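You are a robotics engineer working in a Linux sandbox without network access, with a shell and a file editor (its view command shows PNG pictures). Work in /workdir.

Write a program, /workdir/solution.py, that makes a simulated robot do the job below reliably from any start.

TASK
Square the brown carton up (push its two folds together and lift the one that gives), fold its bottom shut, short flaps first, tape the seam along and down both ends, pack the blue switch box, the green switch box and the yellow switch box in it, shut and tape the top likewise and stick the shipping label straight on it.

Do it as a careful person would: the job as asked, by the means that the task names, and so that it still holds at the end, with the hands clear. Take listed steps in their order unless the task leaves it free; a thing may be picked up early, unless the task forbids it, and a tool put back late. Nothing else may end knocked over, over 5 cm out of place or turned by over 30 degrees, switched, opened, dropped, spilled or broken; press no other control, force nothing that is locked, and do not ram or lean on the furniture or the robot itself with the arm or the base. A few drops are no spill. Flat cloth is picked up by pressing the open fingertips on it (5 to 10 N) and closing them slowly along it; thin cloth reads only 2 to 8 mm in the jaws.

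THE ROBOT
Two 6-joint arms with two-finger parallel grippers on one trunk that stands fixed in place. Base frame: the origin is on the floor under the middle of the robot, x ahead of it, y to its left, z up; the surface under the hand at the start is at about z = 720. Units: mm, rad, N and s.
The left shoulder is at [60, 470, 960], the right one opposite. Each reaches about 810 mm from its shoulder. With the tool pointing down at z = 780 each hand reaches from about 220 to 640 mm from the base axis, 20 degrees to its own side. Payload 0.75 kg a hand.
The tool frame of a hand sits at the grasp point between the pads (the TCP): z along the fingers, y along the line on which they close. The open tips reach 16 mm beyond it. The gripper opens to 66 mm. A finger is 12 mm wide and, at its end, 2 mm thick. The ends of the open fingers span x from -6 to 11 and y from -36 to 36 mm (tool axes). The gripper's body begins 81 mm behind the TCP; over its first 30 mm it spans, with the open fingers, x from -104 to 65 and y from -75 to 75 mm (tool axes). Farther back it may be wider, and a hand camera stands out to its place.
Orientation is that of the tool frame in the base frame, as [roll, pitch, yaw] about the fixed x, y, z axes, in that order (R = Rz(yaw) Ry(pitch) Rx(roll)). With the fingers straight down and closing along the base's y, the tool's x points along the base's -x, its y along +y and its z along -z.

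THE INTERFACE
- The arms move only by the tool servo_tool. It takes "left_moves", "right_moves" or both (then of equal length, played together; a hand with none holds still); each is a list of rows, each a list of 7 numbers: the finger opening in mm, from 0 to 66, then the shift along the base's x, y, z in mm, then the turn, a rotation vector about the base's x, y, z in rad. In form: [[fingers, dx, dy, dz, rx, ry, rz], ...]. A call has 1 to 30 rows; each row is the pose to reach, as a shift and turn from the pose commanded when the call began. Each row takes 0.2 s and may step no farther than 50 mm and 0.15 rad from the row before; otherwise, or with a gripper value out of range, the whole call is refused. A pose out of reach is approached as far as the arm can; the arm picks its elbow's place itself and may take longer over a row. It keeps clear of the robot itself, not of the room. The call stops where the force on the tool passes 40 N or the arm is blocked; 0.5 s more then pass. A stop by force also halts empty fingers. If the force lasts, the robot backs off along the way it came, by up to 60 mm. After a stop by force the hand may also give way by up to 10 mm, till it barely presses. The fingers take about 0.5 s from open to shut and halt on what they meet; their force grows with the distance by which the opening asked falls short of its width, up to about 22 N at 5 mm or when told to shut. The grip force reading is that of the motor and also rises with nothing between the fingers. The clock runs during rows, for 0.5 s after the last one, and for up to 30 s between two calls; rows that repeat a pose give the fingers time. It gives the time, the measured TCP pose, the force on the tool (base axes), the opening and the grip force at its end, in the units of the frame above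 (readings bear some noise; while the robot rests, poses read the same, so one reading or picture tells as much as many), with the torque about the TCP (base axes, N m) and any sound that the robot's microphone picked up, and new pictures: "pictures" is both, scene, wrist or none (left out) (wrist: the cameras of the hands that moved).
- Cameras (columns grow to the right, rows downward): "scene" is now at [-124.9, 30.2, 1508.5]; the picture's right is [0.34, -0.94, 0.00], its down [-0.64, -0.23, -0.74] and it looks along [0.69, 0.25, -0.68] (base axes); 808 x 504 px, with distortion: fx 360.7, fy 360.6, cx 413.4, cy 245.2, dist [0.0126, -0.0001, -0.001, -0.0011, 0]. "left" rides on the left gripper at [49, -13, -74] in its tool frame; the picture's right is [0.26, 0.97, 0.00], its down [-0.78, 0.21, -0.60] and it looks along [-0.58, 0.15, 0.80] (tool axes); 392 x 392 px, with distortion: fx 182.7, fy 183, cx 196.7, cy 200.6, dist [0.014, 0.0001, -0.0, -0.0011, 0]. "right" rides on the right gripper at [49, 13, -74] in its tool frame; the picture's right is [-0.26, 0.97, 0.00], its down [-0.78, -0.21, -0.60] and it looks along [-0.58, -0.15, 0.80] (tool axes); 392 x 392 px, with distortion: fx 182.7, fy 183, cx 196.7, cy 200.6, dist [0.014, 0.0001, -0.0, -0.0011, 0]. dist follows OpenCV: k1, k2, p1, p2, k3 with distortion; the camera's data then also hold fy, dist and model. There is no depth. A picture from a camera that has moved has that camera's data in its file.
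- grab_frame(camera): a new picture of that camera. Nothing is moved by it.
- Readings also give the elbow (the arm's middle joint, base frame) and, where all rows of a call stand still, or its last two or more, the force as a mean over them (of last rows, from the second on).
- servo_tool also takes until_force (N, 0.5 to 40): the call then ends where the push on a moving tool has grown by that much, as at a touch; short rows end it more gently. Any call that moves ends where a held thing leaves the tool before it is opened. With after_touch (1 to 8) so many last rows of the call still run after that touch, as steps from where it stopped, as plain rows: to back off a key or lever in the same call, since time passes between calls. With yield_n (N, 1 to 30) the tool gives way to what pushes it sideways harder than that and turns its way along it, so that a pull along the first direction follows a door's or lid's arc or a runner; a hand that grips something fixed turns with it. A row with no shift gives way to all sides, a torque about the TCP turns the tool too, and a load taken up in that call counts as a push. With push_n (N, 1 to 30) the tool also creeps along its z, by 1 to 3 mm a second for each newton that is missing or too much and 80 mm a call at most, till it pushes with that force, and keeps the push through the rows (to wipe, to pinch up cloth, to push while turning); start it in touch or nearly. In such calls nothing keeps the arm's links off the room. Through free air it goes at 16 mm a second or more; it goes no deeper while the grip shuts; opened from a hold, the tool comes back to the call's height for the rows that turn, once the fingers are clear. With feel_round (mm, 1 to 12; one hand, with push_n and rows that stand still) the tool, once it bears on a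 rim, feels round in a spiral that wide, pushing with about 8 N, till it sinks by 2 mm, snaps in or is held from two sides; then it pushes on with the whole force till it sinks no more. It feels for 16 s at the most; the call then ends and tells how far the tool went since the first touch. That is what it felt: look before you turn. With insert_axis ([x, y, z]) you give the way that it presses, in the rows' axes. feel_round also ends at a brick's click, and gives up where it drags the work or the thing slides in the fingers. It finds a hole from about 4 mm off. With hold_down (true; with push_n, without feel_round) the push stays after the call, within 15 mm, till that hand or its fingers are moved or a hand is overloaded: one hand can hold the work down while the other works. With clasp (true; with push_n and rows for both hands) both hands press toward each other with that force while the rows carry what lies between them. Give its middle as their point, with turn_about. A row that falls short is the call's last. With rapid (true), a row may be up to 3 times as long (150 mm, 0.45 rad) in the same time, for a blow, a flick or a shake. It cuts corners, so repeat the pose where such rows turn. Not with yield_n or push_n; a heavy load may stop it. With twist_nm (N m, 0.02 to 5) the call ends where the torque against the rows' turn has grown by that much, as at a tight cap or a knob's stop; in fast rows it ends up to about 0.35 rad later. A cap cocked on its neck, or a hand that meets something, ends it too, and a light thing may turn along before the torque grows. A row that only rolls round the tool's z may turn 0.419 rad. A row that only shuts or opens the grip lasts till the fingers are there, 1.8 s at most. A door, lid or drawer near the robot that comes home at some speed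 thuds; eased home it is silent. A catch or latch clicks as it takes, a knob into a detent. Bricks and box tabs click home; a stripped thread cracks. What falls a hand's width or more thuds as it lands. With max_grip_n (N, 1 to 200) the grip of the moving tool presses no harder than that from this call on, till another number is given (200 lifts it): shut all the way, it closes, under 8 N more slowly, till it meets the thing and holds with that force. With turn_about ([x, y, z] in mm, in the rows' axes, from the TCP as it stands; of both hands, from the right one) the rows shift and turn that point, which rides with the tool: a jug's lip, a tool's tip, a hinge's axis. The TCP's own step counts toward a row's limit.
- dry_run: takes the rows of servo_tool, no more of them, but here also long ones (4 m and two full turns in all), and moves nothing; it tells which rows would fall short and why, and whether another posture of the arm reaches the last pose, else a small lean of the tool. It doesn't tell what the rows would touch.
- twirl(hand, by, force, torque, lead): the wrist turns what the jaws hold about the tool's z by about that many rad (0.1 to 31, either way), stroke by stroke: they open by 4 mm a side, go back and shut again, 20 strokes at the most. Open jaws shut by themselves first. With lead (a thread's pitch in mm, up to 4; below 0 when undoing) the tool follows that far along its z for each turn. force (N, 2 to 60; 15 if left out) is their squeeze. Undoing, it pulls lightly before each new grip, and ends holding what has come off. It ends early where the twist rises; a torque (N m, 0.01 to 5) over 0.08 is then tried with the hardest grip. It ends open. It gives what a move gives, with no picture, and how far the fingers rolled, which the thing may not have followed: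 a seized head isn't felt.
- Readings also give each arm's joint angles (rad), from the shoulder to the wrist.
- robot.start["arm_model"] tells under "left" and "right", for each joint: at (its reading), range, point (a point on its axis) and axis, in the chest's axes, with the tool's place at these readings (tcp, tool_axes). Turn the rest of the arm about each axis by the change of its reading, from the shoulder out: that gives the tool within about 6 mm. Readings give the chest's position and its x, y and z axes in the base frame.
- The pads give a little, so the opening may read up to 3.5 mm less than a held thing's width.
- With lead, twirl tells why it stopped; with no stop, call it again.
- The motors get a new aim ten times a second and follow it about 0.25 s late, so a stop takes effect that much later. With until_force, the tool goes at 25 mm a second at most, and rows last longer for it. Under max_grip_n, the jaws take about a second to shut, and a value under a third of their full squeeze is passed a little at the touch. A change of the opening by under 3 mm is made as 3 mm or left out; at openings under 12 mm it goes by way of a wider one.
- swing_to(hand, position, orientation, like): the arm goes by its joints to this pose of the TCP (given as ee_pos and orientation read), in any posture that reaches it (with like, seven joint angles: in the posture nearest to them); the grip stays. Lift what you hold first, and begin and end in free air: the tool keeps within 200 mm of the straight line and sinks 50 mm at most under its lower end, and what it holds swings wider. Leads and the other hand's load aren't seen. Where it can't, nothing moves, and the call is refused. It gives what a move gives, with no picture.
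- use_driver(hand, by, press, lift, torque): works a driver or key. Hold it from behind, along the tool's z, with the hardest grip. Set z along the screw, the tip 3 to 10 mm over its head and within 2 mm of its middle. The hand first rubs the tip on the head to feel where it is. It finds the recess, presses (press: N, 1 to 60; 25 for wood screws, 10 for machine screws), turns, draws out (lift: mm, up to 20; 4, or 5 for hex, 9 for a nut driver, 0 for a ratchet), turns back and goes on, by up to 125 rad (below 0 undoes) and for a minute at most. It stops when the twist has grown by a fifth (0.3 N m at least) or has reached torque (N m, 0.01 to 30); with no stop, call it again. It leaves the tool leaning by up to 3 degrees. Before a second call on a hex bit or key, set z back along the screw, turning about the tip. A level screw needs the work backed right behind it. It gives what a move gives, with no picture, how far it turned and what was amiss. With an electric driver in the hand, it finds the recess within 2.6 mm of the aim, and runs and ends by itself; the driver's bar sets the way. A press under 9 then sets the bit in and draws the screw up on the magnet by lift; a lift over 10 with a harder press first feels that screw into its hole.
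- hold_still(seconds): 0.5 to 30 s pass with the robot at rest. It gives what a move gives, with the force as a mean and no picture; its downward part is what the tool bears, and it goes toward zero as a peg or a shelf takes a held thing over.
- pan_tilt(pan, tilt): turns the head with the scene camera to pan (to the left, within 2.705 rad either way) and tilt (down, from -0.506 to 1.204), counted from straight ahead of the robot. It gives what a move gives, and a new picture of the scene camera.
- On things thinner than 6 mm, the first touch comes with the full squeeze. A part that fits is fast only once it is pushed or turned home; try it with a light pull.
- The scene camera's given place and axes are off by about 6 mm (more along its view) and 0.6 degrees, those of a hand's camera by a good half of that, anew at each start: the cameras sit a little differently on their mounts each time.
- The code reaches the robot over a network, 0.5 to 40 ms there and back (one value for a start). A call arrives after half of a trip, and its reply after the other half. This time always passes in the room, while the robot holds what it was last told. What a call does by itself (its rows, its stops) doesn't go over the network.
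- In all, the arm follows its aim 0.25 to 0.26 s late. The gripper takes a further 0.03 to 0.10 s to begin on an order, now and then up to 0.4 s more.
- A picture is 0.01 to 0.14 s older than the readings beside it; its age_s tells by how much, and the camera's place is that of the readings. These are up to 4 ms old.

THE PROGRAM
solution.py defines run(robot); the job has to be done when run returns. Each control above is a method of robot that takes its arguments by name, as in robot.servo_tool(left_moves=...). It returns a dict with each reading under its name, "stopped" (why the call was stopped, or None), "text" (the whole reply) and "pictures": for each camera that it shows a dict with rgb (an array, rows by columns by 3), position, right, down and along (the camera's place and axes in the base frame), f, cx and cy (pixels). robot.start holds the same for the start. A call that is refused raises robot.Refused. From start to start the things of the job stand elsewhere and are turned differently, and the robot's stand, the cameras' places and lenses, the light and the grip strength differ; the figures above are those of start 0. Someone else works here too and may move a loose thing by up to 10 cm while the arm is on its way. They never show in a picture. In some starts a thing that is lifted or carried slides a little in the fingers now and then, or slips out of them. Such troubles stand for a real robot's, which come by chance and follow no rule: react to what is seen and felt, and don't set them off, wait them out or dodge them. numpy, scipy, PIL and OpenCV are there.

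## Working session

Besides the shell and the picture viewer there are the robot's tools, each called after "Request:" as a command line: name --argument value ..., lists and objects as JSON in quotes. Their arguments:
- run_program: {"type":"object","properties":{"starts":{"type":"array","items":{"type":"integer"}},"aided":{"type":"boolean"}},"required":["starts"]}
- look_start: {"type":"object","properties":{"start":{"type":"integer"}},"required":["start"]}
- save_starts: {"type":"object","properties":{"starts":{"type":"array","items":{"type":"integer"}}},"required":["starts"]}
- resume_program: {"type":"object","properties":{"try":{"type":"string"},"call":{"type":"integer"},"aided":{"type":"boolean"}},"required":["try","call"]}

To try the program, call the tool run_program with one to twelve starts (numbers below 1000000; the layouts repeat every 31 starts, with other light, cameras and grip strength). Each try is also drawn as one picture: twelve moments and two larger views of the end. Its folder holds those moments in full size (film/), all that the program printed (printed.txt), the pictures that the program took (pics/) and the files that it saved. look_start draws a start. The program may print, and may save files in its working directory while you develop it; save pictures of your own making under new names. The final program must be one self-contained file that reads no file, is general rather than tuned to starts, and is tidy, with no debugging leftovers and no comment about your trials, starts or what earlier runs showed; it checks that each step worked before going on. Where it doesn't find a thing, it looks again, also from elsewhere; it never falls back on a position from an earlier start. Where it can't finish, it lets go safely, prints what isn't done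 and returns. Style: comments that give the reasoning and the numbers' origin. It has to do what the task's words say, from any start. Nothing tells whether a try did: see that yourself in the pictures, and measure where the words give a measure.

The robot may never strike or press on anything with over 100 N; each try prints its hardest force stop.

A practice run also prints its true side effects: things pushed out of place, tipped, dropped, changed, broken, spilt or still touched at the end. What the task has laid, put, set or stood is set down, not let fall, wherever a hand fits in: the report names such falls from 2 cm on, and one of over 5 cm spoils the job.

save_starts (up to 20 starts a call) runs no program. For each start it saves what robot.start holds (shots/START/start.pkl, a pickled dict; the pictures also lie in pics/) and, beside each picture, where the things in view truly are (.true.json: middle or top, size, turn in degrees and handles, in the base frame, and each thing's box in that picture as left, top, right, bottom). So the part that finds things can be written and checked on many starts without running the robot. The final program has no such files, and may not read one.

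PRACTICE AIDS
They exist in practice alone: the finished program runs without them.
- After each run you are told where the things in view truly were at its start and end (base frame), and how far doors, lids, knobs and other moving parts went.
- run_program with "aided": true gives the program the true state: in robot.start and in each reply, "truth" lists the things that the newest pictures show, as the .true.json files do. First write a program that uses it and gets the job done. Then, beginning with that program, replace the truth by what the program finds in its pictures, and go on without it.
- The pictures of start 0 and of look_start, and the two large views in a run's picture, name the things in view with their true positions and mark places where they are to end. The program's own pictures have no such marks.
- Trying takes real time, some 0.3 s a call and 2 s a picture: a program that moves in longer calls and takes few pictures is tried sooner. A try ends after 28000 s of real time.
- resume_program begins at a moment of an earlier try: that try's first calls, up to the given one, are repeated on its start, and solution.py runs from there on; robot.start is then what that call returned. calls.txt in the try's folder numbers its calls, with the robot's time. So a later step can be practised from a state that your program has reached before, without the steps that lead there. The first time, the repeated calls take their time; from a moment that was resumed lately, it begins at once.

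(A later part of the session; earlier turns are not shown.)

```bash
cd /workdir && cat src/c_vision.py src/d_things.py
```

```text
# ----------------------------------------------------------------------------------------------
# Seeing.  Things are sets of blocks of known size; their outlines are fitted to colour edges.
# ----------------------------------------------------------------------------------------------
# Colour as (log R/G, log G/B), which shading hardly changes, and its spread over lights and cameras.
HUES = {"carton": ((0.22, 0.37), 0.13), "blue": ((-0.62, -0.68), 0.38), "green": ((-0.95, 0.62), 0.42),
        "yellow": ((0.22, 1.3), 0.5), "red": ((1.0, 0.12), 0.38), "roll": ((0.42, 0.72), 0.2)}


class Camera:
    """A picture and where it was taken from."""

    def __init__(self, picture, rig, name):
        self.name, self.rgb, self.maps = name, picture["rgb"], {}
        self.focal, self.centre = vec(picture["f"], picture["fy"]), vec(picture["cx"], picture["cy"])
        self.lens = np.array(picture["dist"], float)
        u, _, v = np.linalg.svd(np.column_stack([picture["right"], picture["down"], picture["along"]]))
        self.given = (np.array(picture["position"], float), u @ v)
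        if name == "scene":
            self.place(rig.head)
        else:
            arm = getattr(rig, name)
            self.joints = arm.read()
            self.in_tool = compose(invert(forward(name, self.joints)), self.given)
            self.place(arm.mount, arm.offset)

    def place(self, error, offset=None):
        """Put the camera where these errors of its mount and of the arm's joints have it."""
        p, R = self.given if offset is None else self.in_tool
        self.p, self.R = p + error[:3], from_rotvec(error[3:]) @ R
        if offset is not None:
            self.p, self.R = compose(forward(self.name, self.joints + offset), (self.p, self.R))
        return self

    def _distort(self, xy):
        x, y, (k1, k2, p1, p2, k3) = xy[..., 0], xy[..., 1], self.lens
        r2 = np.minimum(x * x + y * y, 9)
        gain = 1 + r2 * (k1 + r2 * (k2 + r2 * k3))
        return np.stack([x * gain + 2 * p1 * x * y + p2 * (r2 + 2 * x * x),
                         y * gain + 2 * p2 * x * y + p1 * (r2 + 2 * y * y)], -1)

    def project(self, points):
        local = (np.asarray(points, float) - self.p) @ self.R
        return self._distort(local[..., :2] / np.maximum(local[..., 2:], 1e-3)) * self.focal + self.centre

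    def rays(self, pixels):
        wanted = (np.asarray(pixels, float) - self.centre) / self.focal
        xy = wanted
        for _ in range(4):
            xy = xy + wanted - self._distort(xy)
        return np.concatenate([xy, np.ones_like(xy[..., :1])], -1) @ self.R.T

    def shows(self, pixels, rim=3):
        size = vec(*self.rgb.shape[1::-1])
        return ((pixels >= rim) & (pixels <= size - 1 - rim)).all(-1)

    def map(self, name):
        """Brightness ("light"), or how like a named colour each pixel is, from 0 to 1."""
        if name not in self.maps:
            if name == "light":
                result = self.rgb.max(2)
            elif name == "white":          # measured against the brightest patches in view
                light = cv2.GaussianBlur(self.rgb.min(2).astype(np.float32), (0, 0), 0.6)
                result = np.clip(light / np.percentile(light, 90), 0, 1.2)
            elif name == "votes":          # for brown or against; black, the robot in the way, has none
                result = (2 * np.clip(1.3 * self.map("carton"), 0, 1) - 1) * (self.map("light") > 80)
            elif name == "hue":
                logs = np.log(cv2.GaussianBlur(self.rgb.astype(np.float32), (0, 0), 0.6) + 8)
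                result = logs[..., :2] - logs[..., 1:]
            else:
                hue, spread = HUES[name]
                away = self.map("hue") - np.float32(hue)
                if name == "yellow":           # only too little blue sets it apart from brown
                    away = np.dstack([2.5 * away[..., 0], np.minimum(away[..., 1], 0)])
                result = np.clip(1.2 - np.linalg.norm(away, axis=-1) / (2 * spread), 0, 1)
            self.maps[name] = result.astype(np.float32)
        return self.maps[name]

    def sample(self, name, pixels):
        pixels = np.clip(pixels, -10, 2000).astype(np.float32)
        flat = pixels.ndim == 2
        values = cv2.remap(self.map(name), pixels[None] if flat else pixels, None, cv2.INTER_LINEAR)
        return values[0] if flat else values

    def at(self, name, points):
        return self.sample(name, self.project(points))


class Shape:
    """Blocks of one colour: centres, and axes as columns that are half a side long."""

    def __init__(self, colour, centres, axes):
        self.colour, self.centres, self.axes = colour, np.array(centres, float), np.array(axes, float)

    def posed(self, pose):
        return Shape(self.colour, pose[0] + self.centres @ pose[1].T, pose[1] @ self.axes)

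    def points(self, block, local):
        return self.centres[block] + np.einsum("nij,nj->ni", self.axes[block], local)

    def depth(self, origin, rays):
        """How far along each ray the shape is met; infinite where it is missed."""
        back = np.linalg.inv(self.axes)
        start = np.einsum("nij,nj->ni", back, origin - self.centres)
        way = np.einsum("nij,mj->mni", back, rays)
        way = np.where(np.abs(way) < 1e-12, 1e-12, way)
        a, b = (-1 - start) / way, (1 - start) / way
        enter, leave = np.minimum(a, b).max(-1), np.maximum(a, b).min(-1)
        return np.where((enter < leave) & (enter > 0), enter, np.inf).min(1)

    def distance(self, points):
        """From each point to the nearest block; below 0 inside it."""
        half = np.linalg.norm(self.axes, axis=1)
        local = np.einsum("nij,...ni->...nj", self.axes / half[:, None], points[..., None, :] - self.centres)
        beyond = np.abs(local) - half
        return (np.linalg.norm(np.maximum(beyond, 0), axis=-1) + np.minimum(beyond.max(-1), 0)).min(-1)

    def outline(self, camera, spacing=8.0):
        """Points of the outline in the picture: their block, place in it, pixel and outward normal."""
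        blocks, places, tangents = [], [], []
        eyes = np.linalg.solve(self.axes, (camera.p - self.centres)[..., None])[..., 0]
        for n, eye in enumerate(eyes):
            for k, i, j in ((0, 1, 2), (1, 2, 0), (2, 0, 1)):
                half = norm(self.axes[n][:, k])
                count = int(2 * half / spacing)
                for si, sj in ((1, 1), (1, -1), (-1, 1), (-1, -1)):
                    if count and (si * eye[i] > 1) != (sj * eye[j] > 1):
                        local = np.empty((count, 3))
                        local[:, k], local[:, i], local[:, j] = (np.arange(count) + 0.5) / count * 2 - 1, si, sj
                        blocks += [n] * count
                        places.append(local)
                        tangents.append(np.tile(self.axes[n][:, k] / half, (count, 1)))
        blocks, places = np.array(blocks), np.vstack(places)
        points = self.points(blocks, places)
        pixels = camera.project(points)
        normals = (camera.project(points + np.vstack(tangents)) - pixels)[:, ::-1] * (1, -1)
        inward = camera.project(points + 0.01 * (self.centres[blocks] - points)) - pixels
        normals *= (-np.sign((inward * normals).sum(1)) / (np.linalg.norm(normals, axis=1) + 1e-9))[:, None]
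        keep = ((points - camera.p) @ camera.R[:, 2] > 20) & camera.shows(pixels)
        for out in (0.15, 2.5):            # an edge with more of the shape just beyond it shows no contrast
            keep[keep] = np.isinf(self.depth(camera.p, camera.rays(pixels[keep] + out * normals[keep])))
        return blocks[keep], places[keep], pixels[keep], normals[keep]


def block(colour, size, centre=(0, 0, 0)):
    return Shape(colour, [centre], [np.diag(size) / 2])


def joined(*shapes):
    return Shape("all", np.vstack([s.centres for s in shapes]), np.vstack([s.axes for s in shapes]))


def find_edges(camera, colour, pixels, normals, reach):
    """Along each normal, where the colour ends.  Ends against black are the arms in the way."""
    steps = np.arange(-reach - 3, reach + 3.01, 0.5)
    line = pixels[:, None] + normals[:, None] * steps[None, :, None]
    light, shown = camera.sample("light", line), camera.shows(line, 0)
    kernel = np.float32([[0.4, 0.6, 0.8, 1, 1, 1, 0, -1, -1, -1, -0.8, -0.6, -0.4]]) / 4.8
    drop = cv2.filter2D(camera.sample(colour, line), -1, kernel)[:, 6:-6]
    drop = drop * shown[:, 12:] * shown[:, :-12]
    if colour != "red":            # the red parts of the gun are rimmed with black
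        drop = drop * (light[:, 12:] > np.maximum(0.5 * light[:, :-12], 45))
    steps = steps[6:-6]
    best = np.argmax(drop * (1 - 0.4 * (steps / reach) ** 2), 1)
    inner, row = np.clip(best, 1, len(steps) - 2), np.arange(len(best))
    a, b, c = drop[row, inner - 1], drop[row, inner], drop[row, inner + 1]
    fine = np.clip(0.5 * (a - c) / np.minimum(a - 2 * b + c, -1e-6), -1, 1)
    return steps[inner] + 0.5 * fine, (b > 0.25) & (best == inner) & (a > 0) & (c > 0)


class Fit:
    """Adjusts numbers till the outlines of scene(numbers), a list of (camera, shape), lie on the
    pictures' edges.  `spread` is how far each number may well be from `prior`."""

    def __init__(self, scene, start, spread, reaches=(16, 10, 6, 4, 3), prior=None, spacing=8.0):
        x, spread = np.array(start, float), np.array(spread, float)
        prior = x.copy() if prior is None else np.array(prior, float)
        for reach in reaches:
            matches, self.expected = [], 0
            for camera, shape in scene(x):
                blocks, places, pixels, normals = shape.outline(camera, spacing)
                if len(pixels):
                    self.expected += len(pixels)
                    away, found = find_edges(camera, shape.colour, pixels, normals, reach)
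                    pixels = pixels + normals * away[:, None]
                    blocks, places, pixels, normals = blocks[found], places[found], pixels[found], normals[found]
                matches.append((blocks, places, pixels, normals))

            def misses(numbers):
                return np.concatenate([((camera.project(shape.points(b, local)) - pixels) * normals).sum(1)
                                       for (camera, shape), (b, local, pixels, normals) in zip(scene(numbers), matches)])

            miss = misses(x)
            slope = np.stack([(misses(x + step * 1e-3) - miss) * 1e3 for step in np.diag(spread)], 1)
            scale, change = max(reach / 5, 0.6), np.zeros(len(x))
            for round_ in range(8):        # false matches fade out by their weights
                weight = (1 + ((miss + slope @ change) / (scale * (3 if round_ < 2 else 1.5))) ** 2) ** -2 / (2 * scale) ** 2
                normal = slope.T @ (slope * weight[:, None]) + np.eye(len(x))
                change = -np.linalg.solve(normal, slope.T @ (weight * miss) + (x - prior) / spread)
            x = x + change * spread
        self.x, self.matches = x, matches
        self.doubt = np.sqrt(np.diag(np.linalg.inv(normal))) * spread
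        self.misses = miss + slope @ change
        self.hits = int((np.abs(self.misses) < 1.2).sum())
        self.share = self.hits / max(self.expected, 1)
        scene(x)
# ----------------------------------------------------------------------------------------------
# The things of the job, with the sizes measured on them.  A place is (x, y, heading).
# ----------------------------------------------------------------------------------------------
LENGTH, WIDTH, FLAP, CARD = 220.0, 160.0, 80.0, 3.5    # the carton's inside, its flaps, its card
LONG_CREASE, SHORT_CREASE = 51.0, 47.0     # from half height; the long flaps close over the short
FOLDED, SQUARE = 2 * DEG, 90 * DEG         # the angle at a fold; a shut flap has turned by SQUARE too
FRONT, LEFT, BACK, RIGHT = range(4)
BOX = vec(115, 52, 46)
BOXES = ("blue", "green", "yellow")        # in the task's order
LABEL, FEEDER_TOP = vec(114, 76, 0.3), BENCH + 75


def on_bench(place, height=0.0):
    """The pose of a place at this height over the bench."""
    return vec(place[0], place[1], BENCH + height), rot_z(place[2])


class Carton:
    """The carton as last seen.  Its frame lies in its middle: x toward the right (short) wall, y
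    toward the back (long) wall, z toward the flaps to be shut next.  It lies on its front wall,
    or stands "inverted" on the open top flaps, or "upright" on its shut bottom.  Flap angles count
    inward from in line with the wall: the upper four, then the lower four."""

    def __init__(self, stance, place, corner=SQUARE, upper=(0, 0, 0, 0)):
        self.stance, self.place, self.corner = stance, np.array(place, float), corner
        self.flaps = np.r_[upper, [SQUARE * (stance == "upright")] * 4].astype(float)

    def changed(self, **values):
        other = Carton(self.stance, self.place)
        other.__dict__.update(self.__dict__, **values)
        return other

    @property
    def foot(self):
        """From its middle down to what it stands on, or will stand on."""
        return LONG_CREASE + (CARD / 2 if self.flaps[4] > SQUARE / 2 else FLAP)

    @property
    def pose(self):
        if self.stance == "lying":
            p, R = on_bench(self.place, CARD + WIDTH / 2 * np.sin(self.corner))
            return p, R @ rot_x(SQUARE)
        return on_bench(self.place, self.foot)

    def walls(self):
        """For each wall: its middle, direction, inward normal, half length and crease height."""
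        slant, normal = level(self.corner), level(self.corner - SQUARE)
        return [(middle - inward * CARD / 2, along, inward, half, crease) for middle, along, inward, half, crease in (
            (-WIDTH / 2 * slant, X, Y, LENGTH / 2, LONG_CREASE), (-LENGTH / 2 * X, slant, normal, WIDTH / 2, SHORT_CREASE),
            (WIDTH / 2 * slant, X, -Y, LENGTH / 2, LONG_CREASE), (LENGTH / 2 * X, slant, -normal, WIDTH / 2, SHORT_CREASE))]

    def shape(self, pose=None):
        """The four walls, then the eight flaps, which 6 mm slots keep apart."""
        walls = self.walls()
        centres = [middle for middle, *_ in walls]
        axes = [np.column_stack([along * half, Z * crease, inward * CARD / 2]) for _, along, inward, half, crease in walls]
        for n, angle in enumerate(self.flaps):
            (middle, along, inward, half, crease), end = walls[n % 4], Z * (1 if n < 4 else -1)
            out, face = end * np.cos(angle) + inward * np.sin(angle), inward * np.cos(angle) - end * np.sin(angle)
            centres.append(middle + end * crease + out * FLAP / 2)
            axes.append(np.column_stack([along * (half - 3), out * FLAP / 2, face * CARD / 2]))
        return Shape("carton", centres, axes).posed(pose or self.pose)

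    def at(self, x, y, height):
        """A point of the standing carton; the height counts from the upper long creases."""
        p, R = self.pose
        return p + R @ vec(x, y, LONG_CREASE + height)

    def on_flap(self, wall, degrees, radius, along=0.0, off=0.0):
        """A point so far off the outer face of an upper flap at this angle, and that face's normal."""
        (p, R), (middle, direction, inward, _, crease) = self.pose, self.walls()[wall]
        out = Z * np.cos(degrees * DEG) + inward * np.sin(degrees * DEG)
        face = Z * np.sin(degrees * DEG) - inward * np.cos(degrees * DEG)
        return p + R @ (middle + direction * along + Z * crease + out * radius + face * (CARD / 2 + off)), R @ face


def box_shape(colour, place, lift=0.0):
    return block(colour, BOX).posed(on_bench(place, BOX[2] / 2 + lift))


def drum(colour, radius, height, centre, sides=16):
    """An upright cylinder, as blocks that make up a polygon."""
    half = np.diag([radius * 0.99, radius * np.tan(np.pi / sides), height / 2])
    return Shape(colour, [centre] * (sides // 2), [rot_z(2 * np.pi * k / sides) @ half for k in range(sides // 2)])


# Tape gun frame: origin on the roll's axis, in the plane of the side that it lies on; x from the
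# handle toward the roller, z along the roll's axis.
GUN = (block("red", (126, 19, 26), (-124, -26.3, 30)), drum("red", 36.2, 0.5, (0, 0, 55)), drum("roll", 53, 49, (0, 0, 28.5)))
GUN_BULK = Shape("gun", [(-122, -27, 24), (0, 0, 29), (80, -48, 29)],
                 [np.diag(half) for half in ((65, 12, 22), (52, 52, 29), (40, 26, 29))])
ROLLER, ROLLER_RADIUS = vec(106, -59, 28), 12.0

# The label's frame: its middle, x toward the feeder's back.  The feeder stands 26 mm behind it.
LABEL_SHAPE = block("white", LABEL, (0, 0, FEEDER_TOP - BENCH))
FEEDER_BULK = block("feeder", (122, 122, 75), (26, 0, 37.5))

# The bench, the robot's own table, and the nearest that the instruction board and the wall stand.
FURNITURE = Shape("room", [(500, 0, BENCH - 100), (-195, 0, 635), (820, -170, 900), (1000, 0, 1000)],
                  [np.diag(half) for half in ((900, 1500, 100), (400, 800, 200), (100, 380, 200), (100, 1500, 600))])
```

```bash
cd /workdir && cat src/e_find.py src/f_travel.py src/g_survey.py
```

```text
# ----------------------------------------------------------------------------------------------
# Finding things anywhere on the bench: templates are slid over a view from straight above.
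# ----------------------------------------------------------------------------------------------
AREA = ((120.0, 820.0), (-860.0, 560.0))       # x and y of all the bench that a hand can reach


def from_above(camera, name, height, cell):
    xs, ys = (np.arange(*span, cell) for span in AREA)
    return camera.at(name, np.stack([*np.meshgrid(xs, ys, indexing="ij"), np.full((len(xs), len(ys)), height)], -1))


def search(layers, template, radius, cell, angles):
    """Best (x, y, heading) and score.  template(u, v) gives a weight for each layer."""
    half = int(radius / cell)
    dx, dy = np.meshgrid(*[np.arange(-half, half + 1) * cell] * 2, indexing="ij")
    best = (-np.inf, None)
    for angle in angles:
        c, s = np.cos(angle), np.sin(angle)
        total = sum(cv2.filter2D(layer, -1, weights.astype(np.float32), borderType=cv2.BORDER_CONSTANT)
                    for layer, weights in zip(layers, template(c * dx + s * dy, c * dy - s * dx)))
        i, j = np.unravel_index(np.argmax(total), total.shape)
        if total[i, j] > best[0]:
            best = (float(total[i, j]), vec(AREA[0][0] + i * cell, AREA[1][0] + j * cell, angle))
    return best[1], best[0]


def rectangle(u, v, length, width):
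    return ((np.abs(u) < length / 2) & (np.abs(v) < width / 2)).astype(float)


def mean_of(mask):
    return mask / max(mask.sum(), 1)


def flat_shape(place):
    return Carton("lying", place, FOLDED).shape()


def find_flat_carton(camera):
    """The place of the folded carton, or None."""
    cell, length, width = 5.0, LENGTH + WIDTH, 2 * (LONG_CREASE + FLAP)

    def template(u, v):
        inside = rectangle(u, v, length, width)
        return [(2 * inside - rectangle(u, v, length + 40, width + 40)) / inside.sum()]

    middle, score = search([from_above(camera, "votes", BENCH + 10, cell)], template, 265, cell, np.arange(0, 180, 3) * DEG)
    if score < 0.5:
        return None
    fits = []
    for angle in (middle[2], middle[2] - np.pi):
        place = Fit(lambda x: [(camera, flat_shape(x))], vec(*middle[:2], angle), (10, 10, 0.05), (8, 5, 3)).x
        # The dark slots between the flaps lie 30 mm off the middle, and tell one end from the other.
        p, R = on_bench(place, 12)
        ys = np.r_[-125:-55:4, 55:125:4]
        light = camera.at("light", p + np.array([[(x, y, 0) for y in ys] for x in np.arange(-46.0, -13)]) @ R.T).mean(1)
        fits.append((light.min() / np.median(light), place))
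    return min(fits, key=lambda f: f[0])[1]


def find_box(camera, colour, lift=0.0):
    """The place of a switch box so high over the bench, or None: a coloured top with a pale label."""
    cell, top = 3.0, BENCH + lift + BOX[2]
    coloured = from_above(camera, colour, top, cell)
    light = from_above(camera, "light", top, cell)
    pale = (np.linalg.norm(from_above(camera, "hue", top, cell) - 0.05, axis=-1) < 0.3) & (light > 90)

    def template(u, v):
        face, label = rectangle(u, v, BOX[0], BOX[1]), rectangle(u, v, 80, 40)
        ends = face * (np.abs(u) > 42)
        round_ = rectangle(u, v, BOX[0] + 40, BOX[1] + 40) - rectangle(u, v, BOX[0] + 8, BOX[1] + 8)
        return [mean_of(ends) + 0.4 * mean_of(face - label - ends > 0) - 0.6 * mean_of(label) - 0.8 * mean_of(round_),
                0.3 * mean_of(label) - 0.3 * mean_of(ends)]

    place, score = search([coloured, pale.astype(np.float32)], template, 95, cell, np.arange(0, 180, 6) * DEG)
    if score < 0.45:
        return None
    return Fit(lambda x: [(camera, box_shape(colour, x, lift))], place, (6, 6, 0.08), (4, 3, 3), spacing=5).x


def find_gun(camera):
    """The place of the tape gun on the bench, or None: a red core, and a red handle lower down."""
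    cell = 4.0

    def template(u, v):
        radius, handle = np.hypot(u, v), rectangle(u + 125, v + 27, 110, 20)
        return [0.5 * mean_of(radius < 34) - 0.3 * mean_of((radius > 44) & (radius < 60)),
                0.5 * mean_of(handle) - 0.3 * mean_of(rectangle(u + 125, v + 27, 110, 70) - handle)]

    layers = [from_above(camera, "red", BENCH + height, cell) for height in (53, 34)]
    place, score = search(layers, template, 200, cell, np.arange(0, 360, 6) * DEG)
    if score < 0.45:
        return None
    return Fit(lambda x: [(camera, part.posed(on_bench(x))) for part in GUN], place, (6, 6, 0.06), (5, 4, 3), spacing=5).x


def find_label(camera):
    """The place of the label on its black feeder, or None.  The feeder hands it toward the robot."""
    cell = 3.0
    light, white = (from_above(camera, name, FEEDER_TOP, cell) for name in ("light", "white"))
    black = np.clip(3 - 4.5 * light / np.median(light), 0, 1)

    def template(u, v):
        label = rectangle(u, v, *LABEL[:2])
        feeder = rectangle(u - 15, v, 140, 114) * (1 - rectangle(u, v, *LABEL[:2] + 8))
        return [0.5 * mean_of(label), mean_of(feeder) - 0.7 * mean_of(label)]

    place, score = search([white, black], template, 110, cell, np.arange(-80, 81, 5) * DEG)
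    if score < 0.8:
        return None
    return Fit(lambda x: [(camera, LABEL_SHAPE.posed(on_bench(x)))], place, (5, 5, 0.06), (3, 3, 2), spacing=4).x


def find_thing(camera, name):
    return find_gun(camera) if name == "gun" else find_label(camera) if name == "label" else find_box(camera, name)


def filled(camera, shape):
    """The share of the outline that has the shape's colour just inside, where the black robot does not hide it."""
    _, _, pixels, normals = shape.outline(camera, 4)
    inside = (pixels - 3 * normals)[camera.sample("light", pixels - 3 * normals) > 55] if len(pixels) else ()
    return float((camera.sample(shape.colour, inside) > 0.35).mean()) if len(inside) > 8 else 0.0


def bulk_of(name, place):
    return box_shape(name, place) if name in BOXES else (GUN_BULK if name == "gun" else FEEDER_BULK).posed(on_bench(place))


# ----------------------------------------------------------------------------------------------
# Finding the opened carton again near where it should be.
# ----------------------------------------------------------------------------------------------
def agreement(camera, shape, shifts=np.zeros((1, 3))):
    """For each shift of the shape, from -1 to 1: is it brown inside its outline, and not outside?"""
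    blocks, places, pixels, normals = shape.outline(camera, 12)
    if len(pixels) < 10:
        return np.full(len(shifts), -1.0)
    edge = camera.project(shape.points(blocks, places) + shifts[:, None])
    return sum(camera.sample("votes", edge - way * normals) - camera.sample("votes", edge + way * normals)
               for way in (3, 9)).mean(1) / 4


def refit(cameras, carton, corner=0.0, flaps=0.0, place=(10, 10, 0.08), reaches=(9, 6, 4, 3)):
    """The carton fitted to pictures, and the fit; the arguments tell how far its numbers may be off."""
    def state(x):
        return carton.changed(place=x[:3], corner=x[3], flaps=x[4:])

    start = np.r_[carton.place, carton.corner, carton.flaps]
    spread = np.r_[place, corner, np.broadcast_to(flaps, 8)]
    free = np.eye(len(start))[spread > 0]

    def scene(x):
        shape = state(start + x @ free).shape()
        return [(camera, shape) for camera in cameras]

    fit = Fit(scene, np.zeros(len(free)), spread[spread > 0], reaches, spacing=6)
    return state(start + fit.x @ free), fit


def find_carton(camera, carton, corners=None, flaps=0.0, within=130.0, turn=40):
    """The carton, looked for within so many mm and degrees of where it was, or None.  `corners`
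    are the corner angles to try, if that angle is unknown."""
    steps = np.arange(-within, within + 1, 13.0)
    shifts = np.array([(x, y, 0) for x in steps for y in steps])
    guesses = []
    for corner in corners or [carton.corner]:
        for angle in np.arange(-turn, turn + 1, 8) * DEG:
            guess = carton.changed(place=carton.place + angle * Z, corner=corner)
            scores = agreement(camera, guess.shape(), shifts)
            guesses.append((scores.max(), guess.changed(place=guess.place + shifts[scores.argmax()])))
    best = [guess for _, guess in sorted(guesses, key=lambda g: -g[0])[:4]]
    found, fit = max((refit([camera], guess, 0.2 * bool(corners), flaps) for guess in best), key=lambda f: f[1].share)
    found.share = fit.share
    return found if fit.share > 0.6 else None
# ----------------------------------------------------------------------------------------------
# Getting about without touching anything.  An arm is a set of balls.
# ----------------------------------------------------------------------------------------------
PARKED = vec(-0.35, -0.45, 1.95, 0, 1.45, 0)       # drawn back and turned out, off the head's view
MARGIN = 25.0                                      # a swinging arm is up to 15 mm off its way
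# Tool x, y, z and radius, from side views of a hand: wrist, motor, mount, rail, camera.
HAND_BALLS = np.array([(0, 0, -195, 42), (0, 0, -155, 42), (-12, 0, -115, 40), (-55, 0, -128, 26), (-90, 0, -122, 36),
                       *[(0, y, -87, 27) for y in (-58, -30, 0, 30, 58)], (52, 0, -87, 22)], float)
FINGER_BALLS = np.array([(3, 0, 11, 6), (1, 5, -3, 11), (-1, 10, -22, 17), (-12, 15, -50, 20), (12, 15, -50, 20)], float)


def hand_balls(pose, opening, held=()):
    finger = FINGER_BALLS + (0, opening / 2, 0, 0)
    balls = np.vstack([HAND_BALLS, finger, finger * (1, -1, 1, 1), *held])
    return np.column_stack([pose[0] + balls[:, :3] @ pose[1].T, balls[:, 3]])


def arm_balls(arm, q):
    p, R, points, _ = chain(arm.side, q)
    forearm = np.column_stack([np.linspace(points[2], points[3], 6)[:5], np.full(5, 45)])
    return np.vstack([hand_balls((p, R), arm.opening, arm.held), forearm])


def clearance(balls, shape):
    return float((shape.distance(balls[:, :3]) - balls[:, 3]).min())


def gap_between(a, b):
    return float((np.linalg.norm(a[:, None, :3] - b[None, :, :3], axis=-1) - a[:, None, 3] - b[None, :, 3]).min())


def hand_at(point, R, opening=None, local=TIP):
    """The pose, and opening if any, that brings this point of the tool to that point."""
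    pose = (np.asarray(point, float) - R @ local, R)
    return pose if opening is None else (*pose, opening)


def raised(pose, by):
    """The pose shifted by a vector, or upward by a number."""
    return (pose[0] + (by * Z if np.isscalar(by) else by), *pose[1:])


def route(arm, goal, obstacles):
    """Postures that lead to the goal by clear swings: the shortest way through a few that lie
    above its two ends, or that have the arm drawn up."""
    other = next(a for a in arm.rig.arms if a is not arm)
    other_balls = arm_balls(other, other.goal)

    def room(q):
        balls = arm_balls(arm, q)
        return min(clearance(balls, obstacles), gap_between(balls, other_balls))

    nodes = [arm.goal, goal]
    for end in (arm.goal, goal):
        p, R = forward(arm.side, end)
        inward = -level(heading(p - shoulder(arm.side)))
        shifts = (70 * Z, 150 * Z, 150 * Z + 100 * inward, 260 * Z + 100 * inward, 40 * Z - 80 * R[:, 2])
        nodes += [inverse(arm.side, p + shift, R, end) for shift in shifts]
        nodes += [np.r_[waist, bent, end[3:]] for waist in (end[0], 0.0) for bent in ((-0.35, 1.45), (-0.2, 0.9))]
    within = [np.clip(q, JOINT_LOW + 0.1, JOINT_HIGH - 0.1) for q in nodes[2:] + [PARKED] if q is not None]
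    nodes = nodes[:2] + [q for q in within if room(q) > MARGIN]
    # An end that is itself close to something may be left or reached that closely.
    needs = [min(room(q), MARGIN) - 3 for q in nodes[:2]] + [MARGIN - 3] * (len(nodes) - 2)
    queue, done = [(0.0, [0])], set()
    while queue:
        cost, way = heapq.heappop(queue)
        if way[-1] in done:
            continue
        if len(way) > 1:
            a, b = nodes[way[-2]], nodes[way[-1]]
            count = 2 + int(np.abs((b - a) * (2, 2, 1.5, 1, 1, 0.7)).max() / 0.08)
            if any(room(a + (b - a) * k / count) < min(MARGIN - 3, needs[way[-2]] + 3 * k - 3, needs[way[-1]] + 3 * (count - k) - 3)
                   for k in range(1, count)):
                continue
        if way[-1] == 1:
            return [nodes[n] for n in way[1:]]
        done.add(way[-1])
        for n, q in enumerate(nodes):
            if n not in done:
                heapq.heappush(queue, (cost + 0.3 + norm((q - nodes[way[-1]]) * (2, 2, 1.5, 1, 1, 0.7)), way + [n]))
    raise Failed(f"the {arm.side} arm finds no clear way")


def travel(arm, goal, obstacles):
    """Swing to these joint angles round everything in the way."""
    for _ in range(3):
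        if np.abs(goal - arm.goal).max() < 1e-3:
            return
        for q in route(arm, goal, obstacles):
            # Through a straight wrist the robot may come out in the other posture; resync mends that.
            if not arm.rig.swing({arm: q}) or np.abs(arm.read() + arm.offset - q).max() > 0.3:
                arm.rig.resync(arm)
                break
    if np.abs(goal - arm.goal).max() > 1e-3:
        raise Failed(f"the {arm.side} arm is blocked")
# ----------------------------------------------------------------------------------------------
# The survey.  The hands are up to 6 degrees and 2 cm from where they read, so each first looks at
# the carton and the boxes from all sides; the errors are those that make all pictures agree.
# ----------------------------------------------------------------------------------------------
HEAD = {"pan": -0.15, "tilt": 0.9}                 # shows all of the bench that the hands reach
# Azimuth from the shoulder's, dip, roll and distance: a set in which no two errors look alike.
VIEWS = ((-50, 50, -80, 440), (50, 70, 80, 340), (-25, 90, 80, 340), (50, 110, 80, 340),
         (25, 110, 0, 260), (-50, 110, -80, 340), (50, 70, 40, 440), (-25, 70, -80, 340))
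VIEW_SPOT = {"left": vec(400, 70, BENCH), "right": vec(410, -170, BENCH)}
CAMERA_AT, CAMERA_ALONG = vec(49, 0, -74), vec(-0.58, 0, 0.81)
ARM_SPREAD = np.r_[vec(1.5, 0.7, 0.7, 2.5, 1.5, 2.5) * DEG, [3.5] * 3, [0.3 * DEG] * 3]
HEAD_SPREAD = np.r_[[6.0] * 3, [0.5 * DEG] * 3]


def viewing(spot, R, distance):
    """The pose with this rotation whose camera looks at the spot."""
    return spot - R @ (CAMERA_AT + distance * CAMERA_ALONG), R


def find_parts(camera):
    places = {colour: find_box(camera, colour) for colour in BOXES}
    places["carton"] = find_flat_carton(camera)
    return {name: place for name, place in places.items() if place is not None}


def part_shape(name, place):
    return flat_shape(place) if name == "carton" else box_shape(name, place)


def take_views(rig, arm):
    spot, s, views = VIEW_SPOT[arm.side], SIDE[arm.side], []
    for azimuth, dip, roll, distance in VIEWS:
        R = aim(heading(spot - shoulder(arm.side)) / DEG + s * azimuth, dip, s * roll)
        rig.swing({arm: inverse(arm.side, *viewing(spot, R, distance))}, rest=1)
        views.append(rig.look(arm.side))
    rig.swing({arm: PARKED})
    return views


def calibrate(rig, scene, views, places):
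    """Fit the cameras' and joints' errors together with the places of the things."""
    errors = {}
    for side, cameras in views.items():
        shapes = [part_shape(*item) for item in places.items()]
        errors[side] = Fit(lambda x: [(camera.place(x[6:], x[:6]), shape) for camera in cameras for shape in shapes],
                           np.zeros(12), ARM_SPREAD, (40, 28, 20, 14, 10), spacing=14).x

    def everything(x):
        cameras = [scene.place(x[:6])] + [camera.place(x[at + 6:at + 12], x[at:at + 6])
                                          for side, at in (("left", 6), ("right", 18)) for camera in views[side]]
        shapes = [part_shape(name, place) for name, place in zip(places, x[30:].reshape(-1, 3))]
        return [(camera, shape) for camera in cameras for shape in shapes]

    seen = np.concatenate(list(places.values()))
    fit = Fit(everything, np.r_[np.zeros(6), errors["left"], errors["right"], seen],
              np.r_[HEAD_SPREAD, ARM_SPREAD, ARM_SPREAD, [30, 30, 0.1] * len(places)],
              (12, 8, 6, 4, 3), prior=np.r_[np.zeros(30), seen])
    rig.head = fit.x[:6]
    for arm, error in zip(rig.arms, (fit.x[6:18], fit.x[18:30])):
        arm.goal = arm.goal - arm.offset + error[:6]
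        arm.offset, arm.mount = error[:6], error[6:]
    return fit, dict(zip(places, fit.x[30:].reshape(-1, 3)))


def survey(rig):
    for arm in rig.arms:
        rig.resync(arm)
    rig.swing({arm: PARKED for arm in rig.arms})
    rig.call("pan_tilt", **HEAD)
    after = find_parts(rig.look())
    for _ in range(3):
        before, views = after, {arm.side: take_views(rig, arm) for arm in rig.arms}
        scene = rig.look()
        after = find_parts(scene)
        # Only what lay still all the while is of use.
        still = {name: place for name, place in after.items()
                 if name in before and norm(place[:2] - before[name][:2]) < 3}
        if "carton" in still:
            fit, places = calibrate(rig, scene, views, still)
            if fit.share > 0.4:
                return fit, places
    raise Failed("the hands' cameras could not be matched with the head's")
```

```bash
cd /workdir && cat src/h_job.py src/i_square.py
```

```text
# ----------------------------------------------------------------------------------------------
# The state of the job, and what all its steps need.
# ----------------------------------------------------------------------------------------------
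# Where the carton stands to be shut and taped: both hands reach all of it, each from its own end.
WORK = vec(420, -200, -70 * DEG)
AMPLE = 10.0       # mm of room that count as enough on a straight move


class Job:
    def __init__(self, rig):
        self.rig, self.left, self.right = rig, rig.left, rig.right
        self.carton = None
        self.places = {}                   # of the boxes, the "gun" and the "label", while on the bench
        self.gun_home = None

    def shapes(self, *left_out):
        """The loose things."""
        shapes = [bulk_of(name, place) for name, place in self.places.items() if name not in left_out]
        return shapes + ([] if "carton" in left_out else [self.carton.shape()])

    def things(self, *left_out):
        """All that an arm has to keep clear of."""
        return joined(FURNITURE, *self.shapes(*left_out))

    def park(self, *arms):
        for arm in arms or (self.right, self.left):
            travel(arm, PARKED, self.things())

    def merit(self, arm, path, obstacles, first=0):
        """The room round the hand on this path, in mm, or that left in the joints if it is scarcer."""
        joints = arm.plan(path)[1]
        if joints <= 0:
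            return -np.inf
        balls = np.vstack([hand_balls(pose[:2], pose[2] if len(pose) > 2 else arm.opening, arm.held) for pose in path[first:]])
        bend = min(inverse(arm.side, *pose[:2])[4] for pose in path)     # a straight wrist may flip over
        return min(80 * joints, 50 * bend, clearance(balls, obstacles))

    def best(self, arm, paths, *left_out):
        """The first of these paths that has ample room, or else the roomiest."""
        obstacles, merits = self.things(*left_out), []
        for path in paths:
            merits.append(self.merit(arm, path, obstacles))
            if merits[-1] > AMPLE:
                break
        return paths[int(np.argmax(merits))]

    def begin(self, paths):
        """Bring each hand to the first pose of its path, in a posture that suits all of it."""
        postures = {arm: arm.plan(path) for arm, path in paths.items()}
        for arm, (q, room) in postures.items():
            if room < 0:
                raise Failed(f"the {arm.side} hand cannot reach its work")
        for arm, (q, _) in postures.items():
            travel(arm, q, self.things())
            if len(paths[arm][0]) > 2 and paths[arm][0][2] != arm.opening:
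                self.rig.grip(arm, paths[arm][0][2])

    def move(self, paths, speed=150.0, **options):
        """A move in which nothing should stop the hands."""
        if not self.rig.move(paths, speed, **options):
            raise Jammed(f"a hand was stopped: {self.rig.reading['stopped']}")

    def back_off(self, arm, by, speed=120.0):
        self.move({arm: [raised(arm.target, by)]}, speed)

    def let_go(self, arm, opening=OPEN):
        arm.point, arm.load, arm.held = TIP, None, ()
        self.rig.grip(arm, opening, rest=1)

    def withdraw(self):
        """After a mishap: get each hand away from what it is at, upward or backward as there is room."""
        obstacles = self.things()
        for arm in (self.right, self.left):
            if np.abs(arm.goal - PARKED).max() < 0.01:
                continue
            if arm.load is None or arm.width < 8:
                self.let_go(arm, max(arm.opening, min(arm.width + 14, OPEN)))
            back = -arm.target[1][:, 2]
            paths = [[arm.target] + [raised(arm.target, k * way) for k in (0.3, 0.6, 1)]
                     for way in (150 * Z, 90 * back + 40 * Z, 70 * Z, 50 * back)]
            path = max(paths, key=lambda p: sum(self.merit(arm, [p[0], pose], obstacles, 1) for pose in p[1:]))
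            if arm.plan(path)[1] > 0:
                self.rig.move({arm: path[1:]}, 80)
            self.rig.resync(arm)

    def look_round(self):
        """With the arms out of the way, bring the places of the loose things up to date."""
        self.park()
        camera = self.rig.look()
        for name in self.places:
            place = find_thing(camera, name)
            if place is not None:
                self.places[name] = place
        return camera

    def search(self, name, *arms):
        """The place of a loose thing: as the head sees it, or else one of these hands from over the bench."""
        self.park(*arms)
        place = find_thing(self.rig.look(), name)
        for arm, spot in ((self.right, (430, -480)), (self.left, (450, 200)), (self.right, (520, -300)), (self.left, (520, 0))):
            if place is None and arm in (arms or self.rig.arms):
                spot = vec(*spot, BENCH)
                self.begin({arm: [viewing(spot, aim(heading(spot - shoulder(arm.side)) / DEG, 105), 400)]})
                place = find_thing(self.rig.look(arm.side), name)
                self.park(arm)
        if place is None:
            raise Failed(f"the {name} is not to be found")
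        return place

    def find_carton(self, **unknown):
        """Look for the carton as it should now be, first with the arms where they are."""
        for attempt in range(3):
            if attempt:
                self.park()
            if attempt == 2:
                unknown.update(within=220.0, turn=88)
            found = find_carton(self.rig.look(), self.carton, **unknown)
            if found:
                self.carton = found
                return found
        raise Failed("the carton is not to be seen as it should be")

    def carton_stayed(self):
        """With the hands about to touch it: is the carton still where it was seen?"""
        found, fit = refit([self.rig.look()], self.carton)
        return fit.share > 0.25 and norm((found.place - self.carton.place) * (1, 1, 130)) < 6


def together(*stages):
    """Paths for both hands from stages that each give a pose for both."""
    return {arm: [stage[arm] for stage in stages] for arm in stages[0]}
# ----------------------------------------------------------------------------------------------
# Squaring the carton up, and standing it on its top flaps.
# ----------------------------------------------------------------------------------------------
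# With the camera underneath, these edges of the fingertips lead and hang lowest; tool frame.
TIP_LEADING, TIP_LOWEST = vec(-3, 0, 16), vec(8.5, 0, 16)
# The creases spring back by two fifths, so the carton is pushed to their stop at 135.  For that its left
# fold is lifted, or the left wall would lean on the hand.  Each stage: corner angle, tilt of the
# front wall, its shift toward the right, dips of the left and the right hand, and the push in N.
OPENING = ((25, 0, 0, 73, 80, 10), (45, 0, 15, 70, 86, 7), (65, 0, 30, 64, 90, 5), (82, 0, 40, 52, 90, 4),
           (100, 15, 40, 46, 90, 4), (120, 35, 40, 45, 84, 4), (135, 50, 40, 45, 76, 4))


def fold_hands(job, place, corner, tilt, shift, left_dip, right_dip, gap=0.0):
    """Open hands at the two folds of a carton that lay flat at this place; angles in degrees."""
    along, corner, tilt = level(place[2]), corner * DEG, tilt * DEG
    pivot = on_bench(place, CARD)[0] + along * ((LENGTH - WIDTH) / 2 + shift)     # the front wall's right end
    left = pivot - LENGTH * (along * np.cos(tilt) - Z * np.sin(tilt))
    right = pivot + WIDTH * (along * np.cos(corner - tilt) + Z * np.sin(corner - tilt))
    hands = {}
    for arm, fold, azimuth, dip in ((job.left, left - along * (gap + 2), place[2] / DEG, left_dip),
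                                    (job.right, right + along * gap, place[2] / DEG + 180, right_dip)):
        R = aim(azimuth, dip)
        p = fold - R @ TIP_LEADING
        p[2] = max(fold[2] - 1.5, BENCH + 2) - (R @ TIP_LOWEST)[2]
        hands[arm] = (p, R, OPEN)
    return hands


def fold_stages(job, place):
    """All the poses of squaring up, from above the folds on."""
    beside = fold_hands(job, place, 0, 0, 0, 73, 73, gap=12)
    return [{arm: raised(pose, 70) for arm, pose in beside.items()}, beside] + [fold_hands(job, place, *s[:5]) for s in OPENING]


def squeeze(job, hands, newtons, **options):
    """Push the folds together.  False if the hands ran on, as they do once a fold has slipped by."""
    way = unit(hands[job.right][0] - hands[job.left][0])
    job.move(together(hands), 60, push={job.left: newtons * way, job.right: -newtons * way}, **options)
    ran_on = sum(SIDE[arm.side] * (arm.pose[0] - arm.target[0]) @ way for arm in hands)
    return ran_on < 4 + 0.8 * newtons


def square_up(job, force=24.0):
    place = job.carton.place
    stages = fold_stages(job, place)
    job.begin(together(*stages))
    if not job.carton_stayed():
        return False
    job.left.point = job.right.point = TIP_LEADING
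    job.move(together(stages[1]), 80)
    # The right fold is the one that gives: lifted a little, the folded walls part under the push.
    flat, lifted = (fold_hands(job, place, corner, 0, 0, 73, 73) for corner in (0, 10))
    held = all(squeeze(job, hands, newtons, rest=1) for hands, newtons in
               ((flat, 4), (flat, 13), (lifted, 13), (lifted, (13 + force) / 2), (lifted, force))) \
        and all(squeeze(job, fold_hands(job, place, *stage[:5]), stage[5]) for stage in OPENING)
    if held:
        job.rig.call("hold_still", seconds=15)     # card creeps while it is held
        for stage in ((115, 26, 40, 44, 84), (100, 8, 40, 43, 88), (92, 0, 40, 43, 88)):
            squeeze(job, fold_hands(job, place, *stage), 2)
        middle = place[:2] + level(place[2])[:2] * (40 - WIDTH / 2 * (1 - np.cos(75 * DEG)))
        job.carton = Carton("lying", vec(*middle, place[2]), 75 * DEG)
    apart = 10 * level(place[2])
    job.move({job.left: [raised(job.left.target, by) for by in (5 * Z - apart, 70 * Z - 2.5 * apart)],
              job.right: [raised(job.right.target, by) for by in (4 * Z + (5 if held else 1) * apart, 60 * Z + 8 * apart)]}, 80)
    job.left.point = job.right.point = TIP
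    job.park()
    job.find_carton(corners=[a * DEG for a in (2, 25, 50, 70, 90)], within=80.0, turn=16)
    return job.carton.corner > 60 * DEG


UPPER_FLAPS = np.r_[[0.1] * 4, [0] * 4]


def hoist_hand(carton, edge, turn, bend, lift, roll):
    """The hand that pinches the back wall's free flap, bent outward by `bend`, with the carton
    turned so far from lying to standing (both in degrees) about the front top flap's edge, and
    that edge so high over the given place."""
    p, R = on_bench(edge, lift)
    R = R @ rot_x(SQUARE - turn * DEG)
    crease = p + R @ vec(0, WIDTH * np.sin(carton.corner) + 1.5 * CARD, LONG_CREASE + carton.foot)
    R = R @ rot_x(-bend * DEG)
    return hand_at(crease + R[:, 2] * 48, R @ aim(90, 90, roll), 0.0)


def stand_up(job):
    arm, carton = job.right, job.carton
    goal = vec(*WORK[:2], carton.place[2] + wrap(WORK[2] - carton.place[2], np.pi))
    here = carton.place + carton.foot * level(carton.place[2] + SQUARE)
    there = goal - (WIDTH / 2 * np.sin(carton.corner) + CARD) * level(goal[2] + SQUARE)
    # Dragged sideways the carton would fold up again, so it is carried, and then turned about its
    # edge, which does not slide.  The flap is bent at first to keep the hand off the robot's
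    # table, and later so that its spring turns the hanging carton ahead of that arc.
    stages = ((here, 0, 35, 0), (here, 16, 19, 0), (here, 32, 3, 25), (there, 52, 30, 15),
              (there, 70, 15, 3), (there, 90, 0, 0))
    outward, paths = carton.pose[1][:, 2], []
    for roll in (-90, 90):
        hoist = [hoist_hand(carton, *stage, roll) for stage in stages]
        # The lower finger goes in under the level flap, and lifts it as the fingers shut.
        paths.append([(*raised(hoist[0], out * outward - down * Z)[:2], opening)
                      for out, down, opening in ((100, 22, OPEN), (0, 22, OPEN), (0, 10, 25))] + hoist)
    path = max(paths, key=lambda poses: arm.plan(poses)[1])
    job.begin({arm: path})
    if not job.carton_stayed():
        return False
    job.move({arm: path[1:2]}, 80)
    job.move({arm: path[2:4]}, 25, rest=2)
    job.move({arm: path[4:]}, 90)
    job.carton = carton.changed(stance="standing", place=goal)
    job.rig.grip(arm, 30, rest=1)
    job.back_off(arm, 70)
    job.park(arm)
    job.find_carton(corners=[a * DEG for a in (60, 75, 90)], flaps=UPPER_FLAPS, within=80.0, turn=24)
    return True
```

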